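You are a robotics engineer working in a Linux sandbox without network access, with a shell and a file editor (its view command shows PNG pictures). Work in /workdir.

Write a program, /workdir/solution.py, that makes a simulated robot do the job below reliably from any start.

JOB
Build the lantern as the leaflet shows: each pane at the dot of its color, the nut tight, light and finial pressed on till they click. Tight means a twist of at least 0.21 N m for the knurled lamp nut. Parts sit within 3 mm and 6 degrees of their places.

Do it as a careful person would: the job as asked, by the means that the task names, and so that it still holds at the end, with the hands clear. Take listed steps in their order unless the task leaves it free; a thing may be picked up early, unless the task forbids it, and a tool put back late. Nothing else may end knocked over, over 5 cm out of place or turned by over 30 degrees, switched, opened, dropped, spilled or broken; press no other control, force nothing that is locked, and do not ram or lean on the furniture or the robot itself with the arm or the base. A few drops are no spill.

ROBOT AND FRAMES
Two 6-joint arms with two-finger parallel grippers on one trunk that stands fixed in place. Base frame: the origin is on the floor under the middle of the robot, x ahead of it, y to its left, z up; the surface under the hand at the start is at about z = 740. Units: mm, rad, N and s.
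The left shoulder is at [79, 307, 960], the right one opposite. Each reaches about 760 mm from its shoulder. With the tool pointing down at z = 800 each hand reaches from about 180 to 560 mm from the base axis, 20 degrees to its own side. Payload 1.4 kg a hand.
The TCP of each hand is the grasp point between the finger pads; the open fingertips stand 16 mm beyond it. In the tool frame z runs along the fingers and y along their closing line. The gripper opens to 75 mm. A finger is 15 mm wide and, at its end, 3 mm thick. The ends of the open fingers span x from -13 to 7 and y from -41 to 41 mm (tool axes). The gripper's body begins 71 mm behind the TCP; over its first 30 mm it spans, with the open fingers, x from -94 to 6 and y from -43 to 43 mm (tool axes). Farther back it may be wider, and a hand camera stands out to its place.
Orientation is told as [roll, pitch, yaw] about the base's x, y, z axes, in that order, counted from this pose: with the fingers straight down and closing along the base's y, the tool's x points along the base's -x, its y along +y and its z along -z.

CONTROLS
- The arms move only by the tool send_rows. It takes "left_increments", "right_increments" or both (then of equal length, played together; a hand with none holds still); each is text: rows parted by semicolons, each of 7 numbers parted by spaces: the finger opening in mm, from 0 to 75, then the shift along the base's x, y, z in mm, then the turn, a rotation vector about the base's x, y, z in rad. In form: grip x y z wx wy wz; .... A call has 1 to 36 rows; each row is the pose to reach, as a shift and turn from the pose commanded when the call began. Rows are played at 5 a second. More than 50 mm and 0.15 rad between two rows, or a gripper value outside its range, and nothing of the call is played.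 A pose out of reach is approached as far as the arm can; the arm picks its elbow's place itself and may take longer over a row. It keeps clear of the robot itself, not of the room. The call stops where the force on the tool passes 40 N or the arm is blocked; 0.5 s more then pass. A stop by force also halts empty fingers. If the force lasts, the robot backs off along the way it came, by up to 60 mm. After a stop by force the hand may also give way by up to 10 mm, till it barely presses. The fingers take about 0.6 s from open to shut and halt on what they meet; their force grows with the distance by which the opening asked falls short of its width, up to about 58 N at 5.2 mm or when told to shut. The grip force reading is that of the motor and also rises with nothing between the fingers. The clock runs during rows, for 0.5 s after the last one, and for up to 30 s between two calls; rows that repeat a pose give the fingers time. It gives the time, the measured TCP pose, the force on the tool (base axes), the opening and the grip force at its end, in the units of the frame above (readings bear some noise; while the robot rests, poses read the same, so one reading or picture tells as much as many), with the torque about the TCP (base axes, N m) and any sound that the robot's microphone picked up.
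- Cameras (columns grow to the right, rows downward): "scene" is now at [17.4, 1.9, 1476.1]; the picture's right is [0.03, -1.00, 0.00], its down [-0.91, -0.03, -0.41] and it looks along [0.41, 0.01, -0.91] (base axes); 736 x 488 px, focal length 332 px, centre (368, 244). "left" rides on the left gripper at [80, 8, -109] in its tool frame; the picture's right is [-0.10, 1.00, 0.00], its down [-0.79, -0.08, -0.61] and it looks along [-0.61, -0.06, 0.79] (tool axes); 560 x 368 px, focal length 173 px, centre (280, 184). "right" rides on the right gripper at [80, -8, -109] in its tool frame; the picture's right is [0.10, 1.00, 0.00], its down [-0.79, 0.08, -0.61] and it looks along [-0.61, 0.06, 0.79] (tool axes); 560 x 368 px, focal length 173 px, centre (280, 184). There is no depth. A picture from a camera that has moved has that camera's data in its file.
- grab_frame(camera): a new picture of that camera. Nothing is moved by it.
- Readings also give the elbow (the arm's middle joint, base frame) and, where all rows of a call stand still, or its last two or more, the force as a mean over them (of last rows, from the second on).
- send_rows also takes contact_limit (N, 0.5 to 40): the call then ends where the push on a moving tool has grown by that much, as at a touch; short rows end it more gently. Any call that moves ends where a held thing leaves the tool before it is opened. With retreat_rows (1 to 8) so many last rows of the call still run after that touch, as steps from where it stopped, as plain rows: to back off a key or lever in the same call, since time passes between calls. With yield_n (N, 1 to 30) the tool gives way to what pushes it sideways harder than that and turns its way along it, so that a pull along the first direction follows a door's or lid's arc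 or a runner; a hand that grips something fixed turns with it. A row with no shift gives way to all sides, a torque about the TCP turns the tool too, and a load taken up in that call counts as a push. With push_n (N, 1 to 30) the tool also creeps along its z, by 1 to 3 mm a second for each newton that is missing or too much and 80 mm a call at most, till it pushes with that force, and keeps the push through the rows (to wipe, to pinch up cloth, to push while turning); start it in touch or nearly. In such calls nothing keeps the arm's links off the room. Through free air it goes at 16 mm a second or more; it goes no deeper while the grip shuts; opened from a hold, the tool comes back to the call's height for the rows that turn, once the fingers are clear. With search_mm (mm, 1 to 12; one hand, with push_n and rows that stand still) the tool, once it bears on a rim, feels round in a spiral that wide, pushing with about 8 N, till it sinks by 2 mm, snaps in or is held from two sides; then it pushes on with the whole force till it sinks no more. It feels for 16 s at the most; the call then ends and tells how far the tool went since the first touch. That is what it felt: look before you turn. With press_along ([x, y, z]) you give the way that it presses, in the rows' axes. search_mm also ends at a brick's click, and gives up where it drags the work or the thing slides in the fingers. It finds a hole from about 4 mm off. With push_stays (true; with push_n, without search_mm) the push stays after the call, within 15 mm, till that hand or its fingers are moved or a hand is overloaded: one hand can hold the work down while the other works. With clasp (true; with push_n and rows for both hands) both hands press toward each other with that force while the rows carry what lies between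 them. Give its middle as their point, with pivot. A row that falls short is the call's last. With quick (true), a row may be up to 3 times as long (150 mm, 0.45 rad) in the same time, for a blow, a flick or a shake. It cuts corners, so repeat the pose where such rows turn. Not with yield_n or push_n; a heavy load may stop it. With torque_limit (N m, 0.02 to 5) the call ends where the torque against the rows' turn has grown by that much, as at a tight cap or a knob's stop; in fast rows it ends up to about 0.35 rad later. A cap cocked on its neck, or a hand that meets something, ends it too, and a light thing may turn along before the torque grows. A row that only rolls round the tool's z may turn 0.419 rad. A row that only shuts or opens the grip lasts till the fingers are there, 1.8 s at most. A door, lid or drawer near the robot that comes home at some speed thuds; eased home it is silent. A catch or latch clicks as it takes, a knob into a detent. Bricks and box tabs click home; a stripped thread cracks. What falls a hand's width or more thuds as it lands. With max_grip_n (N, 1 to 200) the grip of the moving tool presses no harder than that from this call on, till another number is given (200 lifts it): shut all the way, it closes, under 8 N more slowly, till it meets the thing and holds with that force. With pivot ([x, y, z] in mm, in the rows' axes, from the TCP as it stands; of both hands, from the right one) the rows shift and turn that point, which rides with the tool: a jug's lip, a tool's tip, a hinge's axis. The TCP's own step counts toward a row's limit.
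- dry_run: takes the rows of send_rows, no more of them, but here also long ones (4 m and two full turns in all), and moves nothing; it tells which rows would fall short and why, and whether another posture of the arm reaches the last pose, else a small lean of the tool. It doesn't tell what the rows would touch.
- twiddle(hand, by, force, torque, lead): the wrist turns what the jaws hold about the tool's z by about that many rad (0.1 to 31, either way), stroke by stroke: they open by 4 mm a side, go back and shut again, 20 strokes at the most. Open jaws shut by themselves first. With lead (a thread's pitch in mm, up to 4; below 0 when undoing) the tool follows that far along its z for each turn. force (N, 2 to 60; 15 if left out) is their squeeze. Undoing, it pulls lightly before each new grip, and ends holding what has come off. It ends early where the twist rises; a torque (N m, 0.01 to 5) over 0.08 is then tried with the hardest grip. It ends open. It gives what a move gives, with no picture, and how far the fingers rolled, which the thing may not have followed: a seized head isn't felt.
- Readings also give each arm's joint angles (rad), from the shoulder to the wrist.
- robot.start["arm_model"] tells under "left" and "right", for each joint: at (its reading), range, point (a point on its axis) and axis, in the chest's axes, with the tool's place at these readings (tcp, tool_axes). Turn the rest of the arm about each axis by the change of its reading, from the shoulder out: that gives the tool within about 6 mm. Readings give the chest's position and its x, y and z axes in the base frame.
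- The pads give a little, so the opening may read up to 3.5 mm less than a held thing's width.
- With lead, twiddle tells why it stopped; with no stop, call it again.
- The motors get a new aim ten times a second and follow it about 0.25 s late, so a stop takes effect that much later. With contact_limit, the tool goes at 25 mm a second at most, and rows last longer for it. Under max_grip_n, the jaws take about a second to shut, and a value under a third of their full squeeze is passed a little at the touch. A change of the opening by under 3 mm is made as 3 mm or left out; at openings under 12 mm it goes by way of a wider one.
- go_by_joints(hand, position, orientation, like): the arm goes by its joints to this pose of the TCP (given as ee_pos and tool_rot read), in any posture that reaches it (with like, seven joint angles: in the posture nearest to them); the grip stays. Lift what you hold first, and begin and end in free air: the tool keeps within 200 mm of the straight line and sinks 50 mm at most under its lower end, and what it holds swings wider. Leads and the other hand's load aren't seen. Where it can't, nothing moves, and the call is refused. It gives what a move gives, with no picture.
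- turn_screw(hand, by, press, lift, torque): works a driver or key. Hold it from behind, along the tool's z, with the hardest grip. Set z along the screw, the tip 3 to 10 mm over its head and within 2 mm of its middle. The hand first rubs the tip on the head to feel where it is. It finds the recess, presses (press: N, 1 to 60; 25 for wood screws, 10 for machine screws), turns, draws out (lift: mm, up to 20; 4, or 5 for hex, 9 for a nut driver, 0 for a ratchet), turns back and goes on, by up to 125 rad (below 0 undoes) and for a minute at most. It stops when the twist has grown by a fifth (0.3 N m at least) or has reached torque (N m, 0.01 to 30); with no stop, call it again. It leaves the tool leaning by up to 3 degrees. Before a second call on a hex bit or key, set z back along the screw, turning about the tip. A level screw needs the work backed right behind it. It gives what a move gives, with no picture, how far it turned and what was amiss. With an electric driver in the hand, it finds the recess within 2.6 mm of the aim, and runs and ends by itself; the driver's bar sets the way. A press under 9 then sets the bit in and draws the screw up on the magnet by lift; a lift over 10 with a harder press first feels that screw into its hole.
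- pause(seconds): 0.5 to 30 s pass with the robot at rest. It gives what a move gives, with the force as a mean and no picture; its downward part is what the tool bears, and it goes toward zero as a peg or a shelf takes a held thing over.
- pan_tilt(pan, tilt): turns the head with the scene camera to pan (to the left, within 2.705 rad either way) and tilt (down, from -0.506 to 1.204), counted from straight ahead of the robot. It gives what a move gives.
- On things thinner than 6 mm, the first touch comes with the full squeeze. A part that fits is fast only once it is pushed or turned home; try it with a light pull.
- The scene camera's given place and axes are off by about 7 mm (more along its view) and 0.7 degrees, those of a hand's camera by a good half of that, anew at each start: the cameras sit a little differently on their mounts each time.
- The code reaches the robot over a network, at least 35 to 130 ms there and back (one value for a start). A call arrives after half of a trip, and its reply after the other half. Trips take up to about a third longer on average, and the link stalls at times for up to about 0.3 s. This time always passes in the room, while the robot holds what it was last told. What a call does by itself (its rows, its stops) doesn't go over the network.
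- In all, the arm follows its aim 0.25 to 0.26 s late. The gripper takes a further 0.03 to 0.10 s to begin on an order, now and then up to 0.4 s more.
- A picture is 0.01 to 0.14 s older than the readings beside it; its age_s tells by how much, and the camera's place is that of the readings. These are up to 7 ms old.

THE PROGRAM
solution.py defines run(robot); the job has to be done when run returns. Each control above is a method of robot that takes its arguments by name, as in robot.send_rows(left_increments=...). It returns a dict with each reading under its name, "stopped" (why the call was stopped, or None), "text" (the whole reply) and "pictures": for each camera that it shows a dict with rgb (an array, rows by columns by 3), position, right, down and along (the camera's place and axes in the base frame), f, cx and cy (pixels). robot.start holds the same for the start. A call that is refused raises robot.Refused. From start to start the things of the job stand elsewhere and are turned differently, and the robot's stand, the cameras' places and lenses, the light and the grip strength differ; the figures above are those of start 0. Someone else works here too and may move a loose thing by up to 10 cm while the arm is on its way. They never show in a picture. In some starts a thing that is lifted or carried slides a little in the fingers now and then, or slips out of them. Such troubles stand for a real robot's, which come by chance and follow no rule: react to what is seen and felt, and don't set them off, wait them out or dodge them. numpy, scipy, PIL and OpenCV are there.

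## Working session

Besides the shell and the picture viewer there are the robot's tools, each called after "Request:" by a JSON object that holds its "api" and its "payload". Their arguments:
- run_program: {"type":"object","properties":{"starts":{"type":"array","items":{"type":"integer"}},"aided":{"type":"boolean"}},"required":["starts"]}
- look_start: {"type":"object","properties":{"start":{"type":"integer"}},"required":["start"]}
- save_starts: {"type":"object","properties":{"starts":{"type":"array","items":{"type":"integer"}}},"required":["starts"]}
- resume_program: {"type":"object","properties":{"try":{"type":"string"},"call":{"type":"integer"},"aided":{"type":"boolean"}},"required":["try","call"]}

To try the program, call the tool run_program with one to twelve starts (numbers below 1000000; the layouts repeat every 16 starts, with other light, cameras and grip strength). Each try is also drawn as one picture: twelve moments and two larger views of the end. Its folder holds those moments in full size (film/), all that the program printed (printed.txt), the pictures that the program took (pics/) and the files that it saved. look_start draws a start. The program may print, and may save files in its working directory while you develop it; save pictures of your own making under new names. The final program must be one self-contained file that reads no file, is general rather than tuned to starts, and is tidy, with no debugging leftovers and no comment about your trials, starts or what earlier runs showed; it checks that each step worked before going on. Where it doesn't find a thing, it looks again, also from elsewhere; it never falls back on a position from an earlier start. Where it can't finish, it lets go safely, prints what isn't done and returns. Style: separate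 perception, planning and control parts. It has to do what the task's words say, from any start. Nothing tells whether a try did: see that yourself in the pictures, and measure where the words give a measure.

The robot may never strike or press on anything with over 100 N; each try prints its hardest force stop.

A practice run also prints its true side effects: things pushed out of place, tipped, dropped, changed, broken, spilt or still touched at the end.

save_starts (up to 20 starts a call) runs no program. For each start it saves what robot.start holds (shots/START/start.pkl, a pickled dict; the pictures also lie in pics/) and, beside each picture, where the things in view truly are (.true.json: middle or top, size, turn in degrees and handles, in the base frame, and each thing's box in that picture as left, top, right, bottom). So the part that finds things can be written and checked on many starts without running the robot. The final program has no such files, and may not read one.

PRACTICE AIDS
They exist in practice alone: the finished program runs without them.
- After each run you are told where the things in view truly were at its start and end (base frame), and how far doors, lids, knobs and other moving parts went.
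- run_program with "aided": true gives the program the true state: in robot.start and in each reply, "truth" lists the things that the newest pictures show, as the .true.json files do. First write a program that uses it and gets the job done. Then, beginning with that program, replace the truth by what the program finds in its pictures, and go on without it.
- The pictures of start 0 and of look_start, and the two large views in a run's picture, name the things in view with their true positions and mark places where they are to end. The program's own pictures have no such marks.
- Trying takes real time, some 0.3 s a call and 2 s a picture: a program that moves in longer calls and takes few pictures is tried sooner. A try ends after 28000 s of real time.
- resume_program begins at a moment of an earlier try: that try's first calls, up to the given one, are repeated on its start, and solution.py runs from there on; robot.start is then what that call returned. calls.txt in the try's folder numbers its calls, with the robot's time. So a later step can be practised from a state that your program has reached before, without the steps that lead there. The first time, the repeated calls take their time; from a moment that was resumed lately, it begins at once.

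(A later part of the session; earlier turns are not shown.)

```bash
cd /workdir; cat dev/p3_vision.py dev/p4_parts.py
```

```text
# =============================================================================
# Perception, part 1: pictures, and fitting shapes to their edges.
# =============================================================================

def recent(method):
    """A property that is kept for the last few objects asked."""
    return property(functools.lru_cache(maxsize=3)(method))


class View:
    """A picture, with its lens and the best known pose of its camera (right, down, along)."""

    OPPONENT = np.array([[0.3, 0.55, 0.15], [0.75, -0.75, 0.0], [0.3, 0.3, -0.6]], np.float32)

    def __init__(self, picture):
        self.rgb = np.asarray(picture["rgb"])
        self.focal = float(picture["f"])
        self.centre = np.array([picture["cx"], picture["cy"]]) - 0.5
        axes = np.column_stack([picture["right"], picture["down"], picture["along"]])
        self.told = frame(picture["position"], nearest_rotation(axes))
        self.pose = self.told
        self.size = np.array(self.rgb.shape[1::-1])
        self.blockers = []

    @recent
    def image(self):
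        """Brightness and two opponent colours, scaled so that edges are as steep in dim or soft pictures as in others."""
        image = cv2.GaussianBlur(self.rgb.astype(np.float32) @ self.OPPONENT.T, (0, 0), 0.5)
        fine, coarse = (np.hypot(*np.gradient(layer)) for layer in (image[..., 0], cv2.GaussianBlur(image[..., 0], (0, 0), 1.5)))
        steep = coarse >= np.percentile(coarse, 98)
        softness = 1.5 / math.sqrt(np.clip((fine[steep].sum() / (coarse[steep].sum() + 1)) ** 2 - 1, 0.6, 2.25))
        return image * np.float32(120.0 * softness / max(np.percentile(self.rgb[::4, ::4, 1], 70), 20.0))

    def pixels(self, local):
        return local[..., :2] / np.maximum(local[..., 2:], 1.0) * self.focal + self.centre

    def project(self, points):
        return self.pixels(apply(inverse(self.pose), points))

    def rays(self, pixels):
        slope = (np.asarray(pixels, float) - self.centre) / self.focal
        return np.concatenate([slope, np.ones_like(slope[..., :1])], axis=-1) @ self.pose[:3, :3].T

    def on_plane(self, pixels, z):
        rays = self.rays(pixels)
        return self.pose[:3, 3] + rays * (z - self.pose[2, 3]) / np.minimum(rays[..., 2:], -1e-3)

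    def inside(self, pixels, border=3):
        return np.all((pixels > border) & (pixels < self.size - 1 - border), axis=-1)

    @staticmethod
    def sample(image, pixels):
        count = pixels.size // 2
        grid = np.resize(pixels.astype(np.float32), (count // 256 + 1, 256, 2))
        values = cv2.remap(image, grid, None, cv2.INTER_LINEAR, borderMode=cv2.BORDER_REPLICATE)
        return values.reshape((-1,) + image.shape[2:])[:count].reshape(pixels.shape[:-1] + image.shape[2:])

    def blocked(self, local):
        """Which points (camera axes) are out of the picture or behind the robot's own hands."""
        hidden = ~self.inside(self.pixels(local)) | (local[:, 2] < 15)
        for shape, in_camera, margin in self.blockers:
            back = inverse(in_camera)
            hidden |= shape.hides(apply(back, local), back[:3, 3], margin)
        return hidden

    def normals(self, local, tangents):
        along = tangents[..., :2] * local[..., 2:] - local[..., :2] * tangents[..., 2:]
        return unit(along[..., ::-1] * [-1, 1])

    def find_edges(self, pixels, normals, reach):
        """Offsets along the normals to the likeliest edges, and how clear each is (0 to 1)."""
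        steps = np.arange(-math.ceil(reach * 2) - 2, math.ceil(reach * 2) + 3) * 0.5
        across = pixels[:, None] + normals[:, None] * steps[:, None]
        side = (normals[:, ::-1] * [0.7, -0.7])[:, None]
        profile = sum(self.sample(self.image, across + side * k) for k in (-1, 0, 1)) / 3
        slope = np.linalg.norm(profile[:, 2:] - profile[:, :-2], axis=2)
        before, here, after = slope[:, :-2], slope[:, 1:-1], slope[:, 2:]
        offsets = steps[2:-2] + 0.25 * (before - after) / np.minimum(before + after - 2 * here, -1e-3)
        clarity = np.where((here >= before) & (here > after), here ** 2 / (here ** 2 + 10.0 ** 2), 0)
        best = np.argmax(clarity * here ** 0.25 * np.exp(-(steps[2:-2] / reach) ** 2), axis=1)
        rows = np.arange(len(pixels))
        return np.clip(offsets[rows, best], -reach - 1, reach + 1), clarity[rows, best]

    @recent
    def colours(self):
        return Colours(self)

    @recent
    def strength(self):
        """How clear an edge is at each pixel, times the cosine and the sine of twice its direction."""
        gx = cv2.Sobel(self.image, cv2.CV_32F, 1, 0, scale=1 / 8)
        gy = cv2.Sobel(self.image, cv2.CV_32F, 0, 1, scale=1 / 8)
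        ones = np.ones(3, np.float32)
        xx, yy, xy = (gx * gx) @ ones, (gy * gy) @ ones, (gx * gy) @ ones
        scale = 1 / (xx + yy + 7.0 ** 2)
        cosine, sine = (cv2.GaussianBlur(part * scale, (0, 0), 0.8) for part in (xx - yy, 2 * xy))
        return np.dstack([cosine, sine])

    def match(self, points, tangents, in_camera):
        """Mean edge strength under the given edge points, for each of many poses (n x 4 x 4)."""
        axes = in_camera[:, :3, :3].transpose(0, 2, 1)
        local = points @ axes + in_camera[:, None, :3, 3]
        normals = self.normals(local, tangents @ axes)
        pixels = np.clip(np.rint(self.pixels(local)).astype(int), 0, self.size - 1)
        (cosine, sine), (x, y) = np.moveaxis(self.strength[pixels[..., 1], pixels[..., 0]], -1, 0), np.moveaxis(normals, -1, 0)
        return (cosine * (x * x - y * y) + sine * 2 * x * y).mean(axis=1)


def hidden_by(things, points, eye, margin=0.8):
    """Which points lie behind these things, as seen from eye."""
    hidden = np.zeros(len(points), bool)
    rays, distances = unit(points - eye), np.linalg.norm(points - eye, axis=1)
    for thing in things:
        line, radius = thing.middle - eye, thing.shape.radius + margin
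        along = rays @ line
        near = ~hidden & (line @ line - along ** 2 < radius ** 2) & (along - radius < distances) & (along > -radius)
        if near.any():
            back = inverse(thing.pose)
            hidden[near] = thing.shape.hides(apply(back, points[near]), apply(back, eye), margin)
    return hidden


def visible_edges(group, things, eye, hidden=lambda points: np.zeros(len(points), bool)):
    """Points and tangents (base frame) along those edges of the group that show from eye."""
    found = []
    for thing in group:
        points, tangents = thing.shape.edges_from(apply(inverse(thing.pose), eye))
        edges = np.c_[apply(thing.pose, points), tangents @ thing.pose[:3, :3].T]
        edges = edges[~hidden(edges[:, :3])]
        found.append(edges[~hidden_by([other for other in things if other is not thing], edges[:, :3], eye)])
    return np.hsplit(np.vstack(found), 2)


class Outline:
    """The edges of a group of things that a view should show."""

    def __init__(self, view, group, things=()):
        self.view, back = view, inverse(view.pose)
        self.points, self.tangents = visible_edges(group, things, view.pose[:3, 3],
                                                   lambda points: view.blocked(apply(back, points)))

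    def scores(self, to_camera, most=140):
        """How well the edges show, summed, for each of many maps from the base frame to the camera's."""
        if not len(self.points):
            return np.zeros(len(to_camera))
        chosen = np.linspace(0, len(self.points) - 1, min(most, len(self.points))).astype(int)
        return len(self.points) * np.concatenate([self.view.match(self.points[chosen], self.tangents[chosen], part)
                                                  for part in np.array_split(to_camera, len(to_camera) // 500 + 1)])


class Fit:
    """The outcome of fit_edges: parameters, their covariance, and per outline its points and hits."""

    def __init__(self, values, covariance, hits, counts):
        self.values, self.covariance = values, covariance
        self.hits, self.counts = np.array(hits), np.array(counts)

    def quality(self, which=slice(None), prior=3):
        """The share of the expected edges that show, over the chosen outlines."""
        return float(np.sum(self.hits[which]) / (np.sum(self.counts[which]) + prior))


def fit_edges(outlines, to_cameras, spread, start=None, reaches=(2.5, 1.8, 1.3, 1.2)):
    """Adjust parameters till the outlines lie on edges in the pictures.

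    to_cameras(values) gives for each outline the map from its points to its camera's axes;
    spread is the prior standard deviation of each parameter about zero.
    """
    spread = np.asarray(spread, float)
    values = np.zeros(len(spread)) if start is None else np.array(start, float)
    pixel_noise = 0.6
    for reach in reaches:
        found = []
        for outline, to_camera in zip(outlines, to_cameras(values)):
            view, local = outline.view, apply(to_camera, outline.points)
            pixels, normals = view.pixels(local), view.normals(local, outline.tangents @ to_camera[:3, :3].T)
            offsets, clarity = view.find_edges(pixels, normals, reach) if len(local) else ([], [])
            found.append((normals, (pixels * normals).sum(axis=1) + offsets, clarity))

        def misses(trial):
            return np.concatenate([
                (outline.view.pixels(apply(to_camera, outline.points)) * normals).sum(axis=1) - lines
                for outline, (normals, lines, _), to_camera in zip(outlines, found, to_cameras(trial))])

        clarity = np.concatenate([entry[2] for entry in found])
        miss = misses(values)
        slopes = np.column_stack([(misses(values + step) - miss) / 1e-3 for step in np.diag(spread * 1e-3)])
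        scaled = values / spread
        for width in (0.5 * reach, 0.35 * reach, 0.3 * reach):
            weights = clarity / (1 + (miss / width) ** 2) ** 2 / pixel_noise ** 2
            information = slopes.T @ (slopes * weights[:, None]) + np.eye(len(spread))
            step = -np.linalg.solve(information, slopes.T @ (weights * miss) + scaled)
            scaled, miss = scaled + step, miss + slopes @ step
        values = scaled * spread
    counts = [len(outline.points) for outline in outlines]
    hits = [part.sum() for part in np.split(clarity * (np.abs(miss) < 0.7), np.cumsum(counts)[:-1])]
    return Fit(values, np.linalg.inv(information) * np.outer(spread, spread), hits, counts)


# =============================================================================
# The kit. A part's origin is on its axis, on the face it rests on; the base's is on its top.
# =============================================================================

TABLE = 740.0
BASE_TOP = TABLE + 24
NUT_SEAT, THREAD_START, THREAD_TOP, ROD_TIP = 128.0, 133.5, 139.0, 167.5
PITCH = 1.0
POST_RING, DOT_RING = 68.0, 72.0
POST_HEIGHT, TENON, PIN = 96.0, 16.0, 8.5
PANE_WIDTH, PANE_HEIGHT = 57.0, 95.0
SEATED = 2.4  # a part seen less than this above its seat is home


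def rectangle(half_x, half_y):
    return np.array([(half_x, half_y), (-half_x, half_y), (-half_x, -half_y), (half_x, -half_y)])


def ring_shape(profile, bore, spacing=3.0):
    shape = Shape().lathe(profile, spacing)
    return shape.circle((0, 0, 0), bore, spacing).circle((0, 0, profile[-1][1]), bore, spacing)


def base_shape():
    shape = Shape().prism(regular_polygon(95, 6, 30 * DEG), -22, 0, 6)
    for k in range(6):
        corner = (30 + 60 * k) * DEG
        shape.loop(at_height(regular_polygon(8.25, 3, corner + math.pi, heading(corner) * POST_RING), 0))
        shape.circle(heading(60 * k * DEG) * DOT_RING, 6.4)
    shape.lathe([(4.7, 0), (4.7, THREAD_TOP - 1)], 5, rims=False)
    return shape.lathe([(2.8, THREAD_TOP - 1), (2.8, ROD_TIP)], 2.5, rims=False).circle((0, 0, ROD_TIP), 2.8)


def post_shape():
    """A hexagonal bar with a groove in every other face (one faces x), a pin and a tenon."""
    shape = Shape()
    half = np.array([(5.05, 2.65), (9.53, 2.65), (9.53, 5.5)])
    thirds = [rotation(UP * k * 120 * DEG)[:2, :2] for k in range(3)]
    wing = np.vstack([half, (half * (1, -1))[::-1] @ thirds[1].T])
    outline = np.vstack([wing @ third.T for third in thirds])
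    for third in thirds:
        shape.prism(wing @ third.T, 0, POST_HEIGHT)
    shape.prism(outline[[0, 5, 6, 11, 12, 17]], 0, POST_HEIGHT)
    shape.loop(at_height(outline, 0), 1.7).loop(at_height(outline, POST_HEIGHT), 1.7)
    for k, corner in enumerate(outline):
        if k % 6 not in (0, 5):
            shape.line((*corner, 0), (*corner, POST_HEIGHT), 7)
    shape.lathe([(3, POST_HEIGHT), (3, POST_HEIGHT + 2.5), (1, POST_HEIGHT + PIN)], 1.7, rims=False)
    shape.prism(regular_polygon(8.4, 3, math.pi), 3 - TENON, 0, 1.7)
    tip = at_height(regular_polygon(6.0, 3, math.pi), -TENON)
    return shape.loop(tip, 1.7).solid(np.vstack([tip, at_height(regular_polygon(8.4, 3, math.pi), 3 - TENON)]))


def roof_shape():
    shape = Shape().prism(regular_polygon(88, 6), 0, 7.5, 6).lathe([(22, 7.5), (22, 22)])
    for centre in regular_polygon(POST_RING, 6):
        shape.circle((*centre, 0), 3.8).circle((*centre, 7.5), 3.8)
    return shape.circle((0, 0, 0), 5.2).circle((0, 0, 22), 5.2)


def finial_shape():
    shape = Shape().lathe([(8, 0), (8, 9), (5, 12.3), (9, 17.8), (9, 22.4), (1.8, 30.3)], 1.5, rims=False)
    return shape.circle((0, 0, 0), 8, 1.5).circle((0, 0, 9), 8, 1.5).circle((0, 0, 0), 3.0, 1.5)


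def leaflet_shape():
    """A card that leans back on its prop; its face looks toward -x."""
    face = np.array([(0, -210, 0), (0, 210, 0), (150, 210, 257), (150, -210, 257)], float)
    return Shape().solid(np.vstack([face, face[:2] + (160, 0, 0)]))


SHAPES = {
    "base": base_shape(),
    "light": ring_shape([(24.7, 0), (24.7, 15), (13.8, 15), (13.8, 21.7)], 5.1),
    "tube": ring_shape([(19, 0), (19, 60)], 15.5),
    "post": post_shape(),
    "pane": Shape().prism(rectangle(PANE_WIDTH / 2, 2), 0, PANE_HEIGHT, 3),
    "roof": roof_shape(),
    "cap": ring_shape([(19.8, 0), (19.8, 4.9), (14.9, 9.6)], 5.1),
    "nut": ring_shape([(13.7, 0), (13.7, 10.8)], 5.1, 2.0),
    "bead": ring_shape([(9.1, 0), (11.8, 2.8), (11.8, 14.8), (9.0, 18)], 3.1, 2.0),
    "finial": finial_shape(),
    "post rack": Shape().prism(rectangle(69, 44), 0, 24, 5),
    "pane rack": Shape().prism(rectangle(39.6, 104.6), 0, 24, 5),
    "leaflet": leaflet_shape(),
    "stand": Shape().box((-200, -420, 600), (154, 420, 860)),
    "unseen": Shape().box((160, -800, TABLE), (900, 800, BASE_TOP + ROD_TIP)),
}

# What stands in the racks, how deep, and where.
RACKS = {
    "post rack": ("post", TENON + 1, [upright((x, y, 23.3), 120 * DEG) for x in (-48, 0, 48) for y in (-24, 24)]),
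    "pane rack": ("pane", 18.0, [upright((0, y, 6)) for y in np.linspace(-85, 85, 6)]),
}


def lying(height, lift=0.0):
    """A part on its side, its own z along x and its own x downward."""
    return frame((0, 0, height), (0, math.pi / 2 - lift, 0))


# For each kind its colour, and the ways it rests on the table: a pose, and the turn after which that looks the same.
LOOKS = {
    "base": ("warm", [(frame(UP * (BASE_TOP - TABLE)), 60)]),
    "roof": ("warm", [(np.eye(4), 60)]),
    "post rack": ("warm", [(np.eye(4), 360)]),
    "pane rack": ("vivid", [(np.eye(4), 180)]),
    "light": ("pale", [(np.eye(4), 0)]),
    "tube": ("pale", [(np.eye(4), 0), (lying(19), 180)]),
    "cap": ("warm", [(np.eye(4), 0)]),
    "nut": ("warm", [(np.eye(4), 0)]),
    "bead": ("teal", [(np.eye(4), 0), (lying(12), 180)]),
    "finial": ("warm", [(lying(8, 3 * DEG), 360), (np.eye(4), 0)]),
    "post": ("warm", [(lying(9.5), 360), (lying(9.5) @ upright((0, 0, 0), math.pi), 360)]),
    "pane": ("vivid", [(lying(2) @ upright((0, 0, 0), math.pi / 2), 180)]),
}

# How a part is held: width and height of the grip, how far the fingertips reach beyond it, the tilt of the
# tool that suits it best, the squeeze (N), the number of turns about its axis that map it on itself,
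# and whether it has to be pressed on till it clicks.
Handling = collections.namedtuple("Handling", "width height beyond tilt squeeze turns clicks")
HANDLING = {
    "light": Handling(49.0, 16.0, 6.0, 55, 58, 24, True),
    "tube": Handling(38.0, 50.0, 6.0, 60, 15, 24, False),
    "post": Handling(19.0, 68.0, 6.0, 35, 58, 3, False),
    "pane": Handling(4.0, 76.0, 6.0, 35, 58, 2, False),
    "roof": Handling(44.0, 17.5, 6.0, 30, 58, 6, False),
    "cap": Handling(40.0, 8.5, 6.0, 20, 58, 24, False),
    "nut": Handling(27.5, 10.5, 6.0, 20, 58, 24, False),
    "bead": Handling(24.0, 11.5, 6.0, 20, 58, 24, False),
    "finial": Handling(18.0, 19.0, 4.5, 55, 58, 24, True),
}

# The grips that differ by more than their tilt: heading about the part's axis (degrees), shift, width, cost and skew.
Way = collections.namedtuple("Way", "yaw shift width cost skew", defaults=(0, (0, 0, 0), None, 0.0, 0))
WAYS = {"light": [Way(shift=(-2.5, 0, 0))],
        "post": [Way(30), Way(90), Way(0, width=22, cost=3), Way(60, width=22, cost=3)],
        "pane": [Way(), Way(shift=(10, 0, 5), cost=0.3), Way(shift=(17, 0, 9), cost=0.9)]
        + [Way(90, (0, y, 10), PANE_WIDTH, cost=8) for y in (-6.4, 6.4)],
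        "roof": [Way(0), Way(20), Way(40)]}

# Grips that only serve to bring a lying part out of a corner.
ROUGH_WAYS = {"finial": [Way(shift=(0, 0, -14), width=16)] + [Way(skew=skew, cost=1) for skew in (-35, -18, 18, 35)]
              + [Way(shift=(0, 0, -4), width=30, cost=2, skew=90)],
              "post": [Way(yaw, (0, 0, z), skew=skew) for yaw in (30, 90) for z in (-55, 15) for skew in (-20, 0, 20)],
              "bead": [Way(skew=-25), Way(skew=25), Way(shift=(0, 0, -3.5), width=18, skew=90)],
              "tube": [Way(shift=(0, 0, -40)), Way(shift=(0, 0, -20), width=60, skew=90)]}


class Thing:
    """A part or a fixture, where it is believed to be, and the place in a fixture that it fills."""

    def __init__(self, kind, pose, shape=None):
        self.kind, self.pose = kind, pose
        self.shape = shape or SHAPES[kind]
        self.place, self.seated, self.presses = None, False, 0
        self.dot = None
        self.sure, self.hints = True, []

    @property
    def middle(self):
        return apply(self.pose, self.shape.middle)

    @property
    def carrier(self):
        return self.place.carrier if self.place else None


# Where the way into a place narrows: the height above the seat, how well the part has to be centred there,
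# and whether it can be felt in (a tall part in a soft wrist only skids away).
Gate = collections.namedtuple("Gate", "height tolerance feel", defaults=(True,))


class Place:
    """Where a part can go: a pose in a fixture or on the table, and the gates above it, highest first.

    Below the height safe the part is guided all the way, and only has to be pushed or let go.
    """

    def __init__(self, kind, local, gates=(), carrier=None, dot=None):
        self.kind, self.local, self.gates, self.carrier, self.dot = kind, local, gates, carrier, dot
        self.entry = gates[0].height if gates else 0.0
        self.safe = min(gates[-1].height - 3, 43.0 if kind == "light" else 25.0) if gates else 0.0
        self.tip = -UP * TENON * (kind == "post")

    @property
    def pose(self):
        return self.carrier.pose @ self.local if self.carrier else self.local

    def hitches(self, lowest, highest):
        """The shifts from the seat at which a part may come to rest: on its way down, or askew on the last gate."""
        aside = np.arange(-2, 2.1, 0.25) * self.gates[0].tolerance
        return np.vstack([np.outer(np.arange(lowest - 1, highest, 0.5), UP),
                          [(x, y, self.gates[-1].height) for x in aside for y in aside if aside[-1] > 4] or UP * 0])


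def as_delivered(kind):
    """A thing of this kind, with what stands in it."""
    group = [Thing(kind, np.eye(4))]
    content, depth, poses = RACKS.get(kind, (None, 0.0, []))
    for pose in poses:
        group.append(Thing(content, pose))
        group[-1].place = Place(content, pose, [Gate(depth, 0.7, content == "post")], group[0])
    return group


def leaflet_steps(base):
    """The steps of the leaflet; each is a list of places, to be filled in any order."""
    def on_rod(kind, height, *gates, yaw=0.0):
        return [Place(kind, upright(UP * height, yaw), [Gate(top - height, *rest) for top, *rest in gates], base)]

    sides = np.arange(6) * 60 * DEG
    posts = [Place("post", upright(heading(a) * POST_RING, a), [Gate(TENON, 0.7)], base) for a in sides + 30 * DEG]
    panes = [Place("pane", upright(heading(a) * POST_RING * math.cos(30 * DEG), a + 90 * DEG),
                   [Gate(POST_HEIGHT, 0.7, False)], base, dot) for dot, a in enumerate(sides)]
    over_thread = (ROD_TIP, 1.5), (THREAD_TOP, 0.8)
    return [on_rod("light", 0.0, *over_thread), on_rod("tube", 16.0, (ROD_TIP, 6.0), (22.0, 0.9, False)), posts, panes,
            on_rod("roof", POST_HEIGHT, *over_thread, (POST_HEIGHT + PIN, 1.2), yaw=30 * DEG),
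            on_rod("cap", 118.0, *over_thread), on_rod("nut", THREAD_START, *over_thread),
            on_rod("bead", THREAD_TOP, (ROD_TIP, 0.5)), on_rod("finial", 157.0, (ROD_TIP, 0.5))]
```

```bash
cd /workdir; cat dev/p5_see.py dev/p5b_find.py
```

```text
# =============================================================================
# Perception, part 2: where things stand, and how a part lies in the hand.
# =============================================================================

def motions_about(pose, radius, spacing, turns=((0, 0, 0),), axes=(0, 1)):
    """Rigid motions that turn about the pose's origin and shift over a grid along two of its axes."""
    line = np.arange(-round(radius / spacing), round(radius / spacing) + 1) * spacing
    shifts = np.zeros((len(line) ** 2, 4, 4))
    shifts[:, list(axes), 3] = list(itertools.product(line, line))
    return pose @ np.concatenate([frame(turn=turn) + shifts for turn in turns]) @ inverse(pose)


def turns_up_to(angle, step, axis=UP):
    return np.linspace(-angle, angle, 2 * math.ceil(angle / step) + 1)[:, None] * axis


def best_motion(outlines, motions, doubt=0.06):
    """Of many rigid motions, the one after which the outlines show best; small ones are favoured."""
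    points = np.vstack([outline.points for outline in outlines])
    if not len(points):
        return np.eye(4)
    scores = sum(outline.scores(inverse(outline.view.pose) @ motions) for outline in outlines) / (len(points) + 10)
    corners = np.c_[[points.min(axis=0), points.max(axis=0)], [1, 1]].T
    sizes = np.linalg.norm(motions @ corners - corners, axis=1).mean(axis=1)
    return motions[np.argmax(scores - doubt * sizes / max(sizes.max(), 1e-6))]


def moved(group, things, motion):
    """Copies of the group after the motion, and the things with these copies in their place."""
    copies = [Thing(thing.kind, motion @ thing.pose, thing.shape) for thing in group]
    return copies, copies + [thing for thing in things if thing not in group]


def locate(views, group, things, radius=6.0, turn=0.0, spread=(4, 4, 0.7, 0.003, 0.003, 0.1)):
    """Look for things that stand together near where they are believed; gives their motion and the fit."""
    anchor = upright(group[0].middle)
    spacing = max(0.8, min(length(group[0].middle - view.pose[:3, 3]) / view.focal for view in views))
    guess = best_motion([Outline(view, group, things) for view in views],
                        motions_about(anchor, radius, spacing, turns_up_to(turn, 2 * spacing / group[0].shape.radius)))
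    group, things = moved(group, things, guess)
    anchor = guess @ anchor

    def motion(step):
        return nudged(anchor, step) @ inverse(anchor)

    fit = fit_edges([Outline(view, group, things) for view in views],
                    lambda step: [inverse(view.pose) @ motion(step) for view in views], spread)
    return motion(fit.values) @ guess, fit


def register(outline, anchor, slide=6.0, sweep=1.5 * DEG):
    """The step that puts a camera right by the outline of known things, and how well they then show.

    Either the camera is a little off its reckoned pose, or the things have slid about anchor.
    """
    pose = outline.view.pose
    turns = np.arange(-sweep, sweep, 0.9 / outline.view.focal)
    searches = [np.eye(4)[None], pose @ np.array([frame(turn=(a, b, 0)) for a in turns for b in turns]) @ inverse(pose),
                motions_about(anchor, slide, 1.2, turns_up_to(0.5 * slide * DEG, 1.2 * DEG))]
    best = None
    for motions in searches:
        fit = fit_edges([outline], lambda step: [inverse(nudged(pose, step))], (4, 4, 3, 0.015, 0.015, 0.025),
                        difference(inverse(best_motion([outline], motions)) @ pose, pose))
        if best is None or fit.quality() > best.quality() + 0.01:
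            best = fit
    return best.values, best.quality()


def fit_mount(view, side, gap):
    """How the hand's camera sits off its drawn place, judged by the fingers in its picture."""
    drawn = Calibration.MOUNTS[side]
    outline = Outline(view, [Thing("fingers", view.pose @ inverse(drawn), Hand.outline(side, gap))])
    shifts = np.array(list(itertools.product(np.arange(-8, 8.1, 0.7), np.arange(-8, 8.1, 0.7), range(-10, 11, 2))))
    to_cameras = np.tile(inverse(view.pose), (len(shifts), 1, 1))
    to_cameras[:, :3, 3] -= shifts
    return fit_edges([outline], lambda step: [inverse(view.pose @ frame(step[:3], step[3:]))], Calibration.SPREAD[12:18],
                     np.r_[shifts[outline.scores(to_cameras).argmax()], 0, 0, 0], (2.0, 1.5, 1.2, 1.2))


def sight(view, thing, things, sweep):
    """The pose of a thing in the axes of a camera that may be turned off by sweep, and how well it shows."""
    turns = np.array(list(itertools.product(*[np.arange(-sweep, sweep, 0.5 * DEG)] * 2, (-sweep / 3, 0, sweep / 3))))
    motions = np.tile(np.eye(4), (len(turns), 1, 1))
    motions[:, :3, :3] = Rotation.from_rotvec(turns).as_matrix()
    guess = best_motion([Outline(view, [thing], things)], view.pose @ motions @ inverse(view.pose), 0.0)
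    back, pose = inverse(view.pose), guess @ thing.pose
    fit = fit_edges([Outline(view, *moved([thing], things, guess))], lambda step: [back @ nudged(pose, step) @ inverse(pose)],
                    (10, 10, 10, 0.1, 0.1, 0.1), reaches=(5.0, 4.0, 3.0, 2.0, 1.5, 1.2))
    return back @ nudged(pose, fit.values), fit.quality()


def set_right(view, landmarks, things, slide=6.0):
    """Put a view's camera right by landmarks; gives its motion and how well they show."""
    step, quality = register(Outline(view, landmarks, things), upright(landmarks[0].pose[:3, 3]), slide)
    reckoned, view.pose = view.pose, nudged(view.pose, step)
    return view.pose @ inverse(reckoned), quality


def fit_seated(views, thing, things, shifts):
    """Where a part is that may be off its believed pose by one of the shifts, and how well it shows."""
    outlines = [Outline(view, [thing], things) for view in views]
    guess = best_motion(outlines, np.array([frame(shift) for shift in shifts]))
    pose = guess @ thing.pose
    group, things = moved([thing], things, guess)
    fit = fit_edges([Outline(view, group, things) for view in views],
                    lambda step: [inverse(view.pose) @ nudged(pose, step) @ inverse(pose) for view in views],
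                    (0.7, 0.7, 2.0, 0.015, 0.015, 0.03))
    return nudged(pose, fit.values), fit.quality()


Sighting = collections.namedtuple("Sighting", "in_tool tool slid part marks")


def slips(tool, held):
    """Sets of motions that a held part may have made between the pads, the likelier sets first."""
    pinch, closing, size = tool @ frame(Hand.PINCH), np.array([0.0, 1.0, 0.0]), held.shape.radius
    step = np.clip(1.2 / size, 1.5 * DEG, 4 * DEG)
    for shift, turn, sag in ((2.5, 3, 0), (8, 6, 0), (12, 3, 12), (7, 27, 0)):
        turns = turns_up_to(turn * DEG * (size > 30 or turn > 10), step, closing)
        yield frame(-UP * sag) @ motions_about(pinch, shift, 0.8 if shift * turn < 30 else 1.0, turns, (0, 2))
    if 2 < HANDLING[held.kind].turns <= 6:
        yield motions_about(pinch, 6, 1.0, turns_up_to(21 * DEG, step, tool[:3, :3].T @ held.pose[:3, 2]), (0, 2))


def fit_load(views, kind, in_tool, mount, landmarks, things):
    """Fit a held part and the landmarks about it in the holder's view (the first) and in others.

    The part may have slid between the pads; if it is hidden, it is taken not to have. Gives its pose in the tool,
    the pose of that tool, how the landmarks have slid, and how well part and landmarks show.
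    """
    held = Thing(kind, views[0].pose @ inverse(mount) @ in_tool)
    anchor, count, large = upright(landmarks[0].pose[:3, 3]), len(views), held.shape.radius > 30
    marks = [Outline(view, landmarks, things + [held]) for view in views]
    steps, qualities = zip(*(register(outline, anchor) for outline in marks))
    reckoned = [view.pose for view in views]
    for view, step in zip(views, steps):
        view.pose = nudged(view.pose, step)
    tool = views[0].pose @ inverse(mount)
    held.pose = tool @ in_tool
    unmoved = [Outline(view, [held], things) for view in views]
    if sum(len(outline.points) for outline in unmoved) < (45 if large else 20):
        return Sighting(in_tool, tool, np.eye(4), 1.0, min(qualities))

    def refined(pose):
        def unpack(values):
            grasp = turned_about(shifted(inverse(tool) @ pose, values[:3]), Hand.PINCH, values[3:6])
            slid = anchor @ upright((*values[6:8], 0), values[8]) @ inverse(anchor)
            return grasp, slid, [nudged(camera, step) for camera, step in zip(reckoned, values[9:].reshape(-1, 6))]

        def to_cameras(values):
            grasp, slid, cameras = unpack(values)
            motion = cameras[0] @ inverse(pose @ inverse(grasp) @ mount)
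            return [inverse(camera) @ motion for camera in cameras] + [inverse(camera) @ slid for camera in cameras]

        spread = np.r_[2.0, 0.5, 2.0, 0.015, 0.06 if large else 0.02, 0.015, 2.0, 2.0, 0.02,
                       np.tile([1.0, 1.0, 1.0, 0.005, 0.005, 0.005], count)]
        fit = fit_edges([Outline(view, [Thing(kind, pose)], things) for view in views] + marks, to_cameras,
                        spread, np.r_[np.zeros(9), np.ravel(steps)])
        grasp, slid, cameras = unpack(fit.values)
        return Sighting(grasp, cameras[0] @ inverse(mount), slid, fit.quality(slice(count)),
                        min(fit.quality(k) for k in range(count, 2 * count)))

    def likeliest(poses, doubts):
        return max(zip(map(refined, poses), doubts), key=lambda pair: pair[0].part - pair[1])[0]

    guesses = [best_motion(unmoved, motions, 0.05) @ held.pose for motions in slips(tool, held)]
    pose = tool @ likeliest(guesses, (0.0, 0.015, 0.04, 0.04, 0.04)).in_tool
    ray, depths = unit(apply(pose, held.shape.middle) - views[0].pose[:3, 3]), np.array([0, -2.5, 2.5, -5, 5, -7.5])
    return likeliest([shifted(pose, ray * depth) for depth in depths[:1 if count == 1 else None]], 0.006 * np.abs(depths))


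# =============================================================================
# Perception, part 3: finding things anywhere on the table.
# =============================================================================

def table_grid(spacing, low=(150, -620), high=(760, 505)):
    return np.array([(x, y, TABLE) for x in np.arange(low[0], high[0], spacing)
                     for y in np.arange(low[1], high[1], spacing)])


def ramp(values, low, high):
    return np.clip((values - low) / (high - low), 0, 1)


class Colours:
    """A view's pixels by colour, told from the colour of the bare table."""

    def __init__(self, view):
        logs = np.log(cv2.GaussianBlur(view.rgb.astype(np.float32), (0, 0), 0.7) + 8)
        tints = np.dstack([logs[..., 0] - logs[..., 1], logs[..., 2] - logs[..., 1], logs[..., 1]])
        local = apply(inverse(view.pose), table_grid(12, (220, -400), (600, 400)))
        local = local[~view.blocked(local)]
        if len(local) > 20:
            samples = view.sample(tints, view.pixels(local))
            samples = samples[samples[:, 0] <= np.percentile(samples[:, 0], 50)]
            tints -= np.median(samples, axis=0)
        self.tints = tints[..., :2]
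        red, blue, bright = np.moveaxis(tints, -1, 0)
        vivid = np.hypot(red, blue)
        grey = ramp(red + 0.5 * blue, 0.04, 0.11) * ramp(-vivid, -0.3, -0.22)
        self.maps = {"warm": ramp(red - 0.6 * blue, 0.2, 0.38) * ramp(-red, -0.9, -0.7),
                     "teal": ramp(-red, 0.25, 0.55) * ramp(blue, -0.15, 0.0),
                     "pale": grey,
                     "vivid": ramp(vivid, 0.16, 0.3)}
        self.bare = (vivid < 0.07) & (bright > -1.0)
        self.table = self._table_top()

    def _table_top(self):
        _, labels, sizes, _ = cv2.connectedComponentsWithStats(
            cv2.erode(self.bare.astype(np.uint8), np.ones((7, 7), np.uint8)))
        wide = np.flatnonzero(sizes[1:, cv2.CC_STAT_AREA] > 600) + 1
        mask = np.zeros(labels.shape, np.uint8)
        if len(wide):
            cv2.fillConvexPoly(mask, cv2.convexHull(cv2.findNonZero(np.isin(labels, wide).astype(np.uint8))), 1)
        return cv2.dilate(mask, np.ones((7, 7), np.uint8)).astype(np.float32)


def silhouette(view, things, blockers=()):
    """A mask of the pixels that these things cover."""
    mask = np.zeros(view.rgb.shape[:2], np.uint8)
    back = inverse(view.pose)
    for shape, in_camera in [(thing.shape, back @ thing.pose) for thing in things] + [b[:2] for b in blockers]:
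        for hull in shape.hulls:
            local = apply(in_camera, hull)
            ahead, behind = local[local[:, 2] > 10], local[local[:, 2] <= 10][:, None]
            if len(ahead):
                cuts = ahead + (behind - ahead) * (ahead[:, 2:] - 10) / (ahead - behind)[..., 2:]
                corners = (8 * view.pixels(np.vstack([ahead, *cuts]))).astype(np.int32)
                cv2.fillConvexPoly(mask, cv2.convexHull(corners), 1, shift=3)
    return mask


def grown(mask, pixels):
    return cv2.dilate(mask, cv2.getStructuringElement(cv2.MORPH_ELLIPSE, (2 * pixels + 1,) * 2))


def explained(view, things):
    """The pixels that are off the table, or show one of these things or the robot's hands."""
    return (grown(silhouette(view, things, view.blockers), 2) > 0) | (view.colours.table == 0)


def patches(view, kind, things, points):
    """Which points lie by an unexplained patch of this kind's colour."""
    colour = (view.colours.maps[LOOKS[kind][0]] > 0.5) & ~explained(view, things)
    patch = grown(cv2.erode(colour.astype(np.uint8), np.ones((3, 3), np.uint8)), 7).astype(np.float32)
    return (view.sample(patch, view.project(points)) > 0.5) & ~view.blocked(apply(inverse(view.pose), points))


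def overlap(view, group, colour, known):
    """How well (0 to 1) the group's silhouette matches a patch of its colour, where nothing else is known."""
    mask = silhouette(view, group)
    about = grown(mask, int(np.clip(math.sqrt(mask.sum()) / 4, 3, 10))) - mask
    inside, about = (mask > 0) & ~known, (about > 0) & ~known
    return float(colour[inside].sum() / (0.8 * inside.sum() + 0.2 * mask.sum() + colour[about].sum() + 1))


def proposals(view, colour, known, group, rest, period, count):
    """The places and turns on the table at which the group would best cover a patch of its colour."""
    shape = group[0].shape
    inner = np.vstack([apply(inverse(group[0].pose) @ thing.pose, thing.shape.inner[:24 if thing is group[0] else 4])
                       for thing in group])
    probes = np.vstack([inner, shape.middle + (inner - shape.middle) * np.clip(1 + 35 / shape.radius, 1.6, 2.6)])
    spots = table_grid(np.clip(shape.radius / 4, 4, 16))
    spots = spots[view.inside(view.project(spots), 0) & (apply(inverse(view.pose), spots)[:, 2] > 30)]
    near = grown(colour * ~known, 2 if shape.radius < 40 else 20)
    spots = spots[(view.sample(view.colours.table, view.project(spots)) > 0.5)
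                  & (view.sample(near, view.project(spots + UP * apply(rest, shape.middle)[2])) > 0.5)]
    if not len(spots):
        return []
    layers = np.dstack([colour * ~known, ~known]).astype(np.float32)
    layers[[0, -1]] = layers[:, [0, -1]] = 0
    yaws = np.arange(0, max(period, 1), 30 if shape.radius < 30 else 12) * DEG
    merits, chosen = [], []
    for yaw in yaws:
        found = view.sample(layers, view.project(spots[:, None] + apply(upright((0, 0, 0), yaw) @ rest, probes)))
        inside, outside = (part.mean(axis=1) for part in np.split(found, 2, axis=1))
        merits.append(inside[:, 0] / (0.7 * inside[:, 1] + 0.3) - 0.6 * outside[:, 0] / (0.7 * outside[:, 1] + 0.3))
    merits = np.array(merits)
    while len(chosen) < count and merits.max() > 0.25:
        turn, spot = np.unravel_index(merits.argmax(), merits.shape)
        chosen.append(upright(spots[spot], yaws[turn]) @ rest)
        alike = np.abs(wrap(yaws - yaws[turn], max(period, 1) * DEG)) < (20 if shape.radius > 30 else 40) * DEG
        merits[np.ix_(alike, np.linalg.norm(spots - spots[spot], axis=1) < min(1.5 * shape.radius, 35))] = 0
    return chosen


Find = collections.namedtuple("Find", "score pose")


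def search(view, group, things, rests, count=6):
    """Where on the table the view shows the group, best first; things are those already known.

    Of the turns that look alike, the one nearest to the group's former turn is taken.
    """
    radius = group[0].shape.radius
    colour = view.colours.maps[LOOKS[group[0].kind][0]]
    known, finds = explained(view, things), []
    for rest, period in rests:
        rest = upright((0, 0, 0), yaw_of(group[0].pose) - period * DEG / 2) @ rest
        for pose in proposals(view, colour, known, group, rest, period, count):
            copies, about = moved(group, things, pose @ inverse(group[0].pose))
            motion, fit = locate([view], copies, about, np.clip(radius / 4, 6, 24),
                                 (period > 0) * 16 * DEG, (4, 4, 3, 0.01, 0.01, 0.1))
            match = overlap(view, moved(copies, [], motion)[0], colour, known)
            finds.append(Find(fit.quality(prior=8) * match, levelled(motion, pose) @ pose))
    return sorted(finds, key=lambda find: -find.score)


def weigh(finds, thing):
    """The finds, best first, with half the weight of the thing's hints from earlier views added; they become hints in turn."""
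    def alike(a, b):
        apart = length(apply(a.pose, thing.shape.middle) - apply(b.pose, thing.shape.middle))
        return apart < 15 and (b.score < 0 or a.pose[:3, 2] @ b.pose[:3, 2] > 0.5)

    finds = [find for k, find in enumerate(finds) if not any(alike(find, better) for better in finds[:k])]
    weighed = [Find(find.score + 0.5 * sum(hint.score for hint in thing.hints if alike(find, hint)), find.pose)
               for find in finds]
    thing.hints += [find for find in finds if find.score > 0.17]
    return sorted(weighed, key=lambda find: -find.score)


def levelled(motion, pose):
    """The part of a motion of something at pose that keeps it on the table."""
    end = (motion @ pose)[:3, 3]
    return turned_about(frame((*(end - pose[:3, 3])[:2], 0)), end, UP * rotation_vector(motion)[2])


def find_leaflet(view):
    """The pose at which the leaflet's border best has card inside and bare table outside."""
    def border(inset):
        foot = [(0.5 * inset, y, 0.86 * inset) for y in np.linspace(-190, 190, 10)]
        return np.array(foot + [(0.5 * up, side * (210 - inset), 0.86 * up) for side in (-1, 1) for up in (20, 50, 80)])

    spots = table_grid(8, (450, -350), (800, 350))
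    card, bare = view.colours.maps["pale"], view.colours.bare.astype(np.float32)
    best = Find(-1.0, None)
    for yaw in np.arange(-40, 41, 2.5) * DEG:
        inside, outside = (view.project(spots[:, None] + apply(upright((0, 0, 0), yaw), border(k))) for k in (9, -9))
        merits = (view.sample(card, inside) * view.sample(bare, outside)).mean(axis=1)
        if merits.max() > best.score:
            best = Find(merits.max(), upright(spots[merits.argmax()], yaw))
    return best.pose


def shows(view, points, things):
    """Which points the view has a free sight of."""
    return ~view.blocked(apply(inverse(view.pose), points)) & ~hidden_by(things, points, view.pose[:3, 3])


def hue_of(views, points, things):
    """The hue (rad) of the most vivid of these points, over the views that show them."""
    tints = np.vstack([view.sample(view.colours.tints, view.project(points[shows(view, points, things)])) for view in views])
    vivid = np.linalg.norm(tints, axis=1)
    return azimuth(tints[vivid >= np.median(vivid)].mean(axis=0)) if len(tints) else np.nan


def dot_hues(views, base, things):
    patch = at_height(regular_polygon(2.0, 6), 1.0)
    return np.array([hue_of(views, apply(base.pose, patch + heading(k * 60 * DEG) * DOT_RING), things) for k in range(6)])


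def pane_hues(views, panes, things):
    sheet = np.array([(x, 0, z) for x in range(-22, 23, 4) for z in range(58, 93, 4)], float)
    return np.array([hue_of(views, apply(pane.pose, sheet), [thing for thing in things if thing is not pane])
                     for pane in panes])


def match_hues(first, second):
    """For each of the first hues its partner among the second, and by how much the next best pairing is worse."""
    misses = np.nan_to_num(wrap(first[:, None] - second) ** 2)
    orders = np.array(list(itertools.permutations(range(len(second)))))
    costs = misses[np.arange(len(first)), orders].sum(axis=1)
    return orders[costs.argmin()], np.sort(costs)[1] - costs.min()
```

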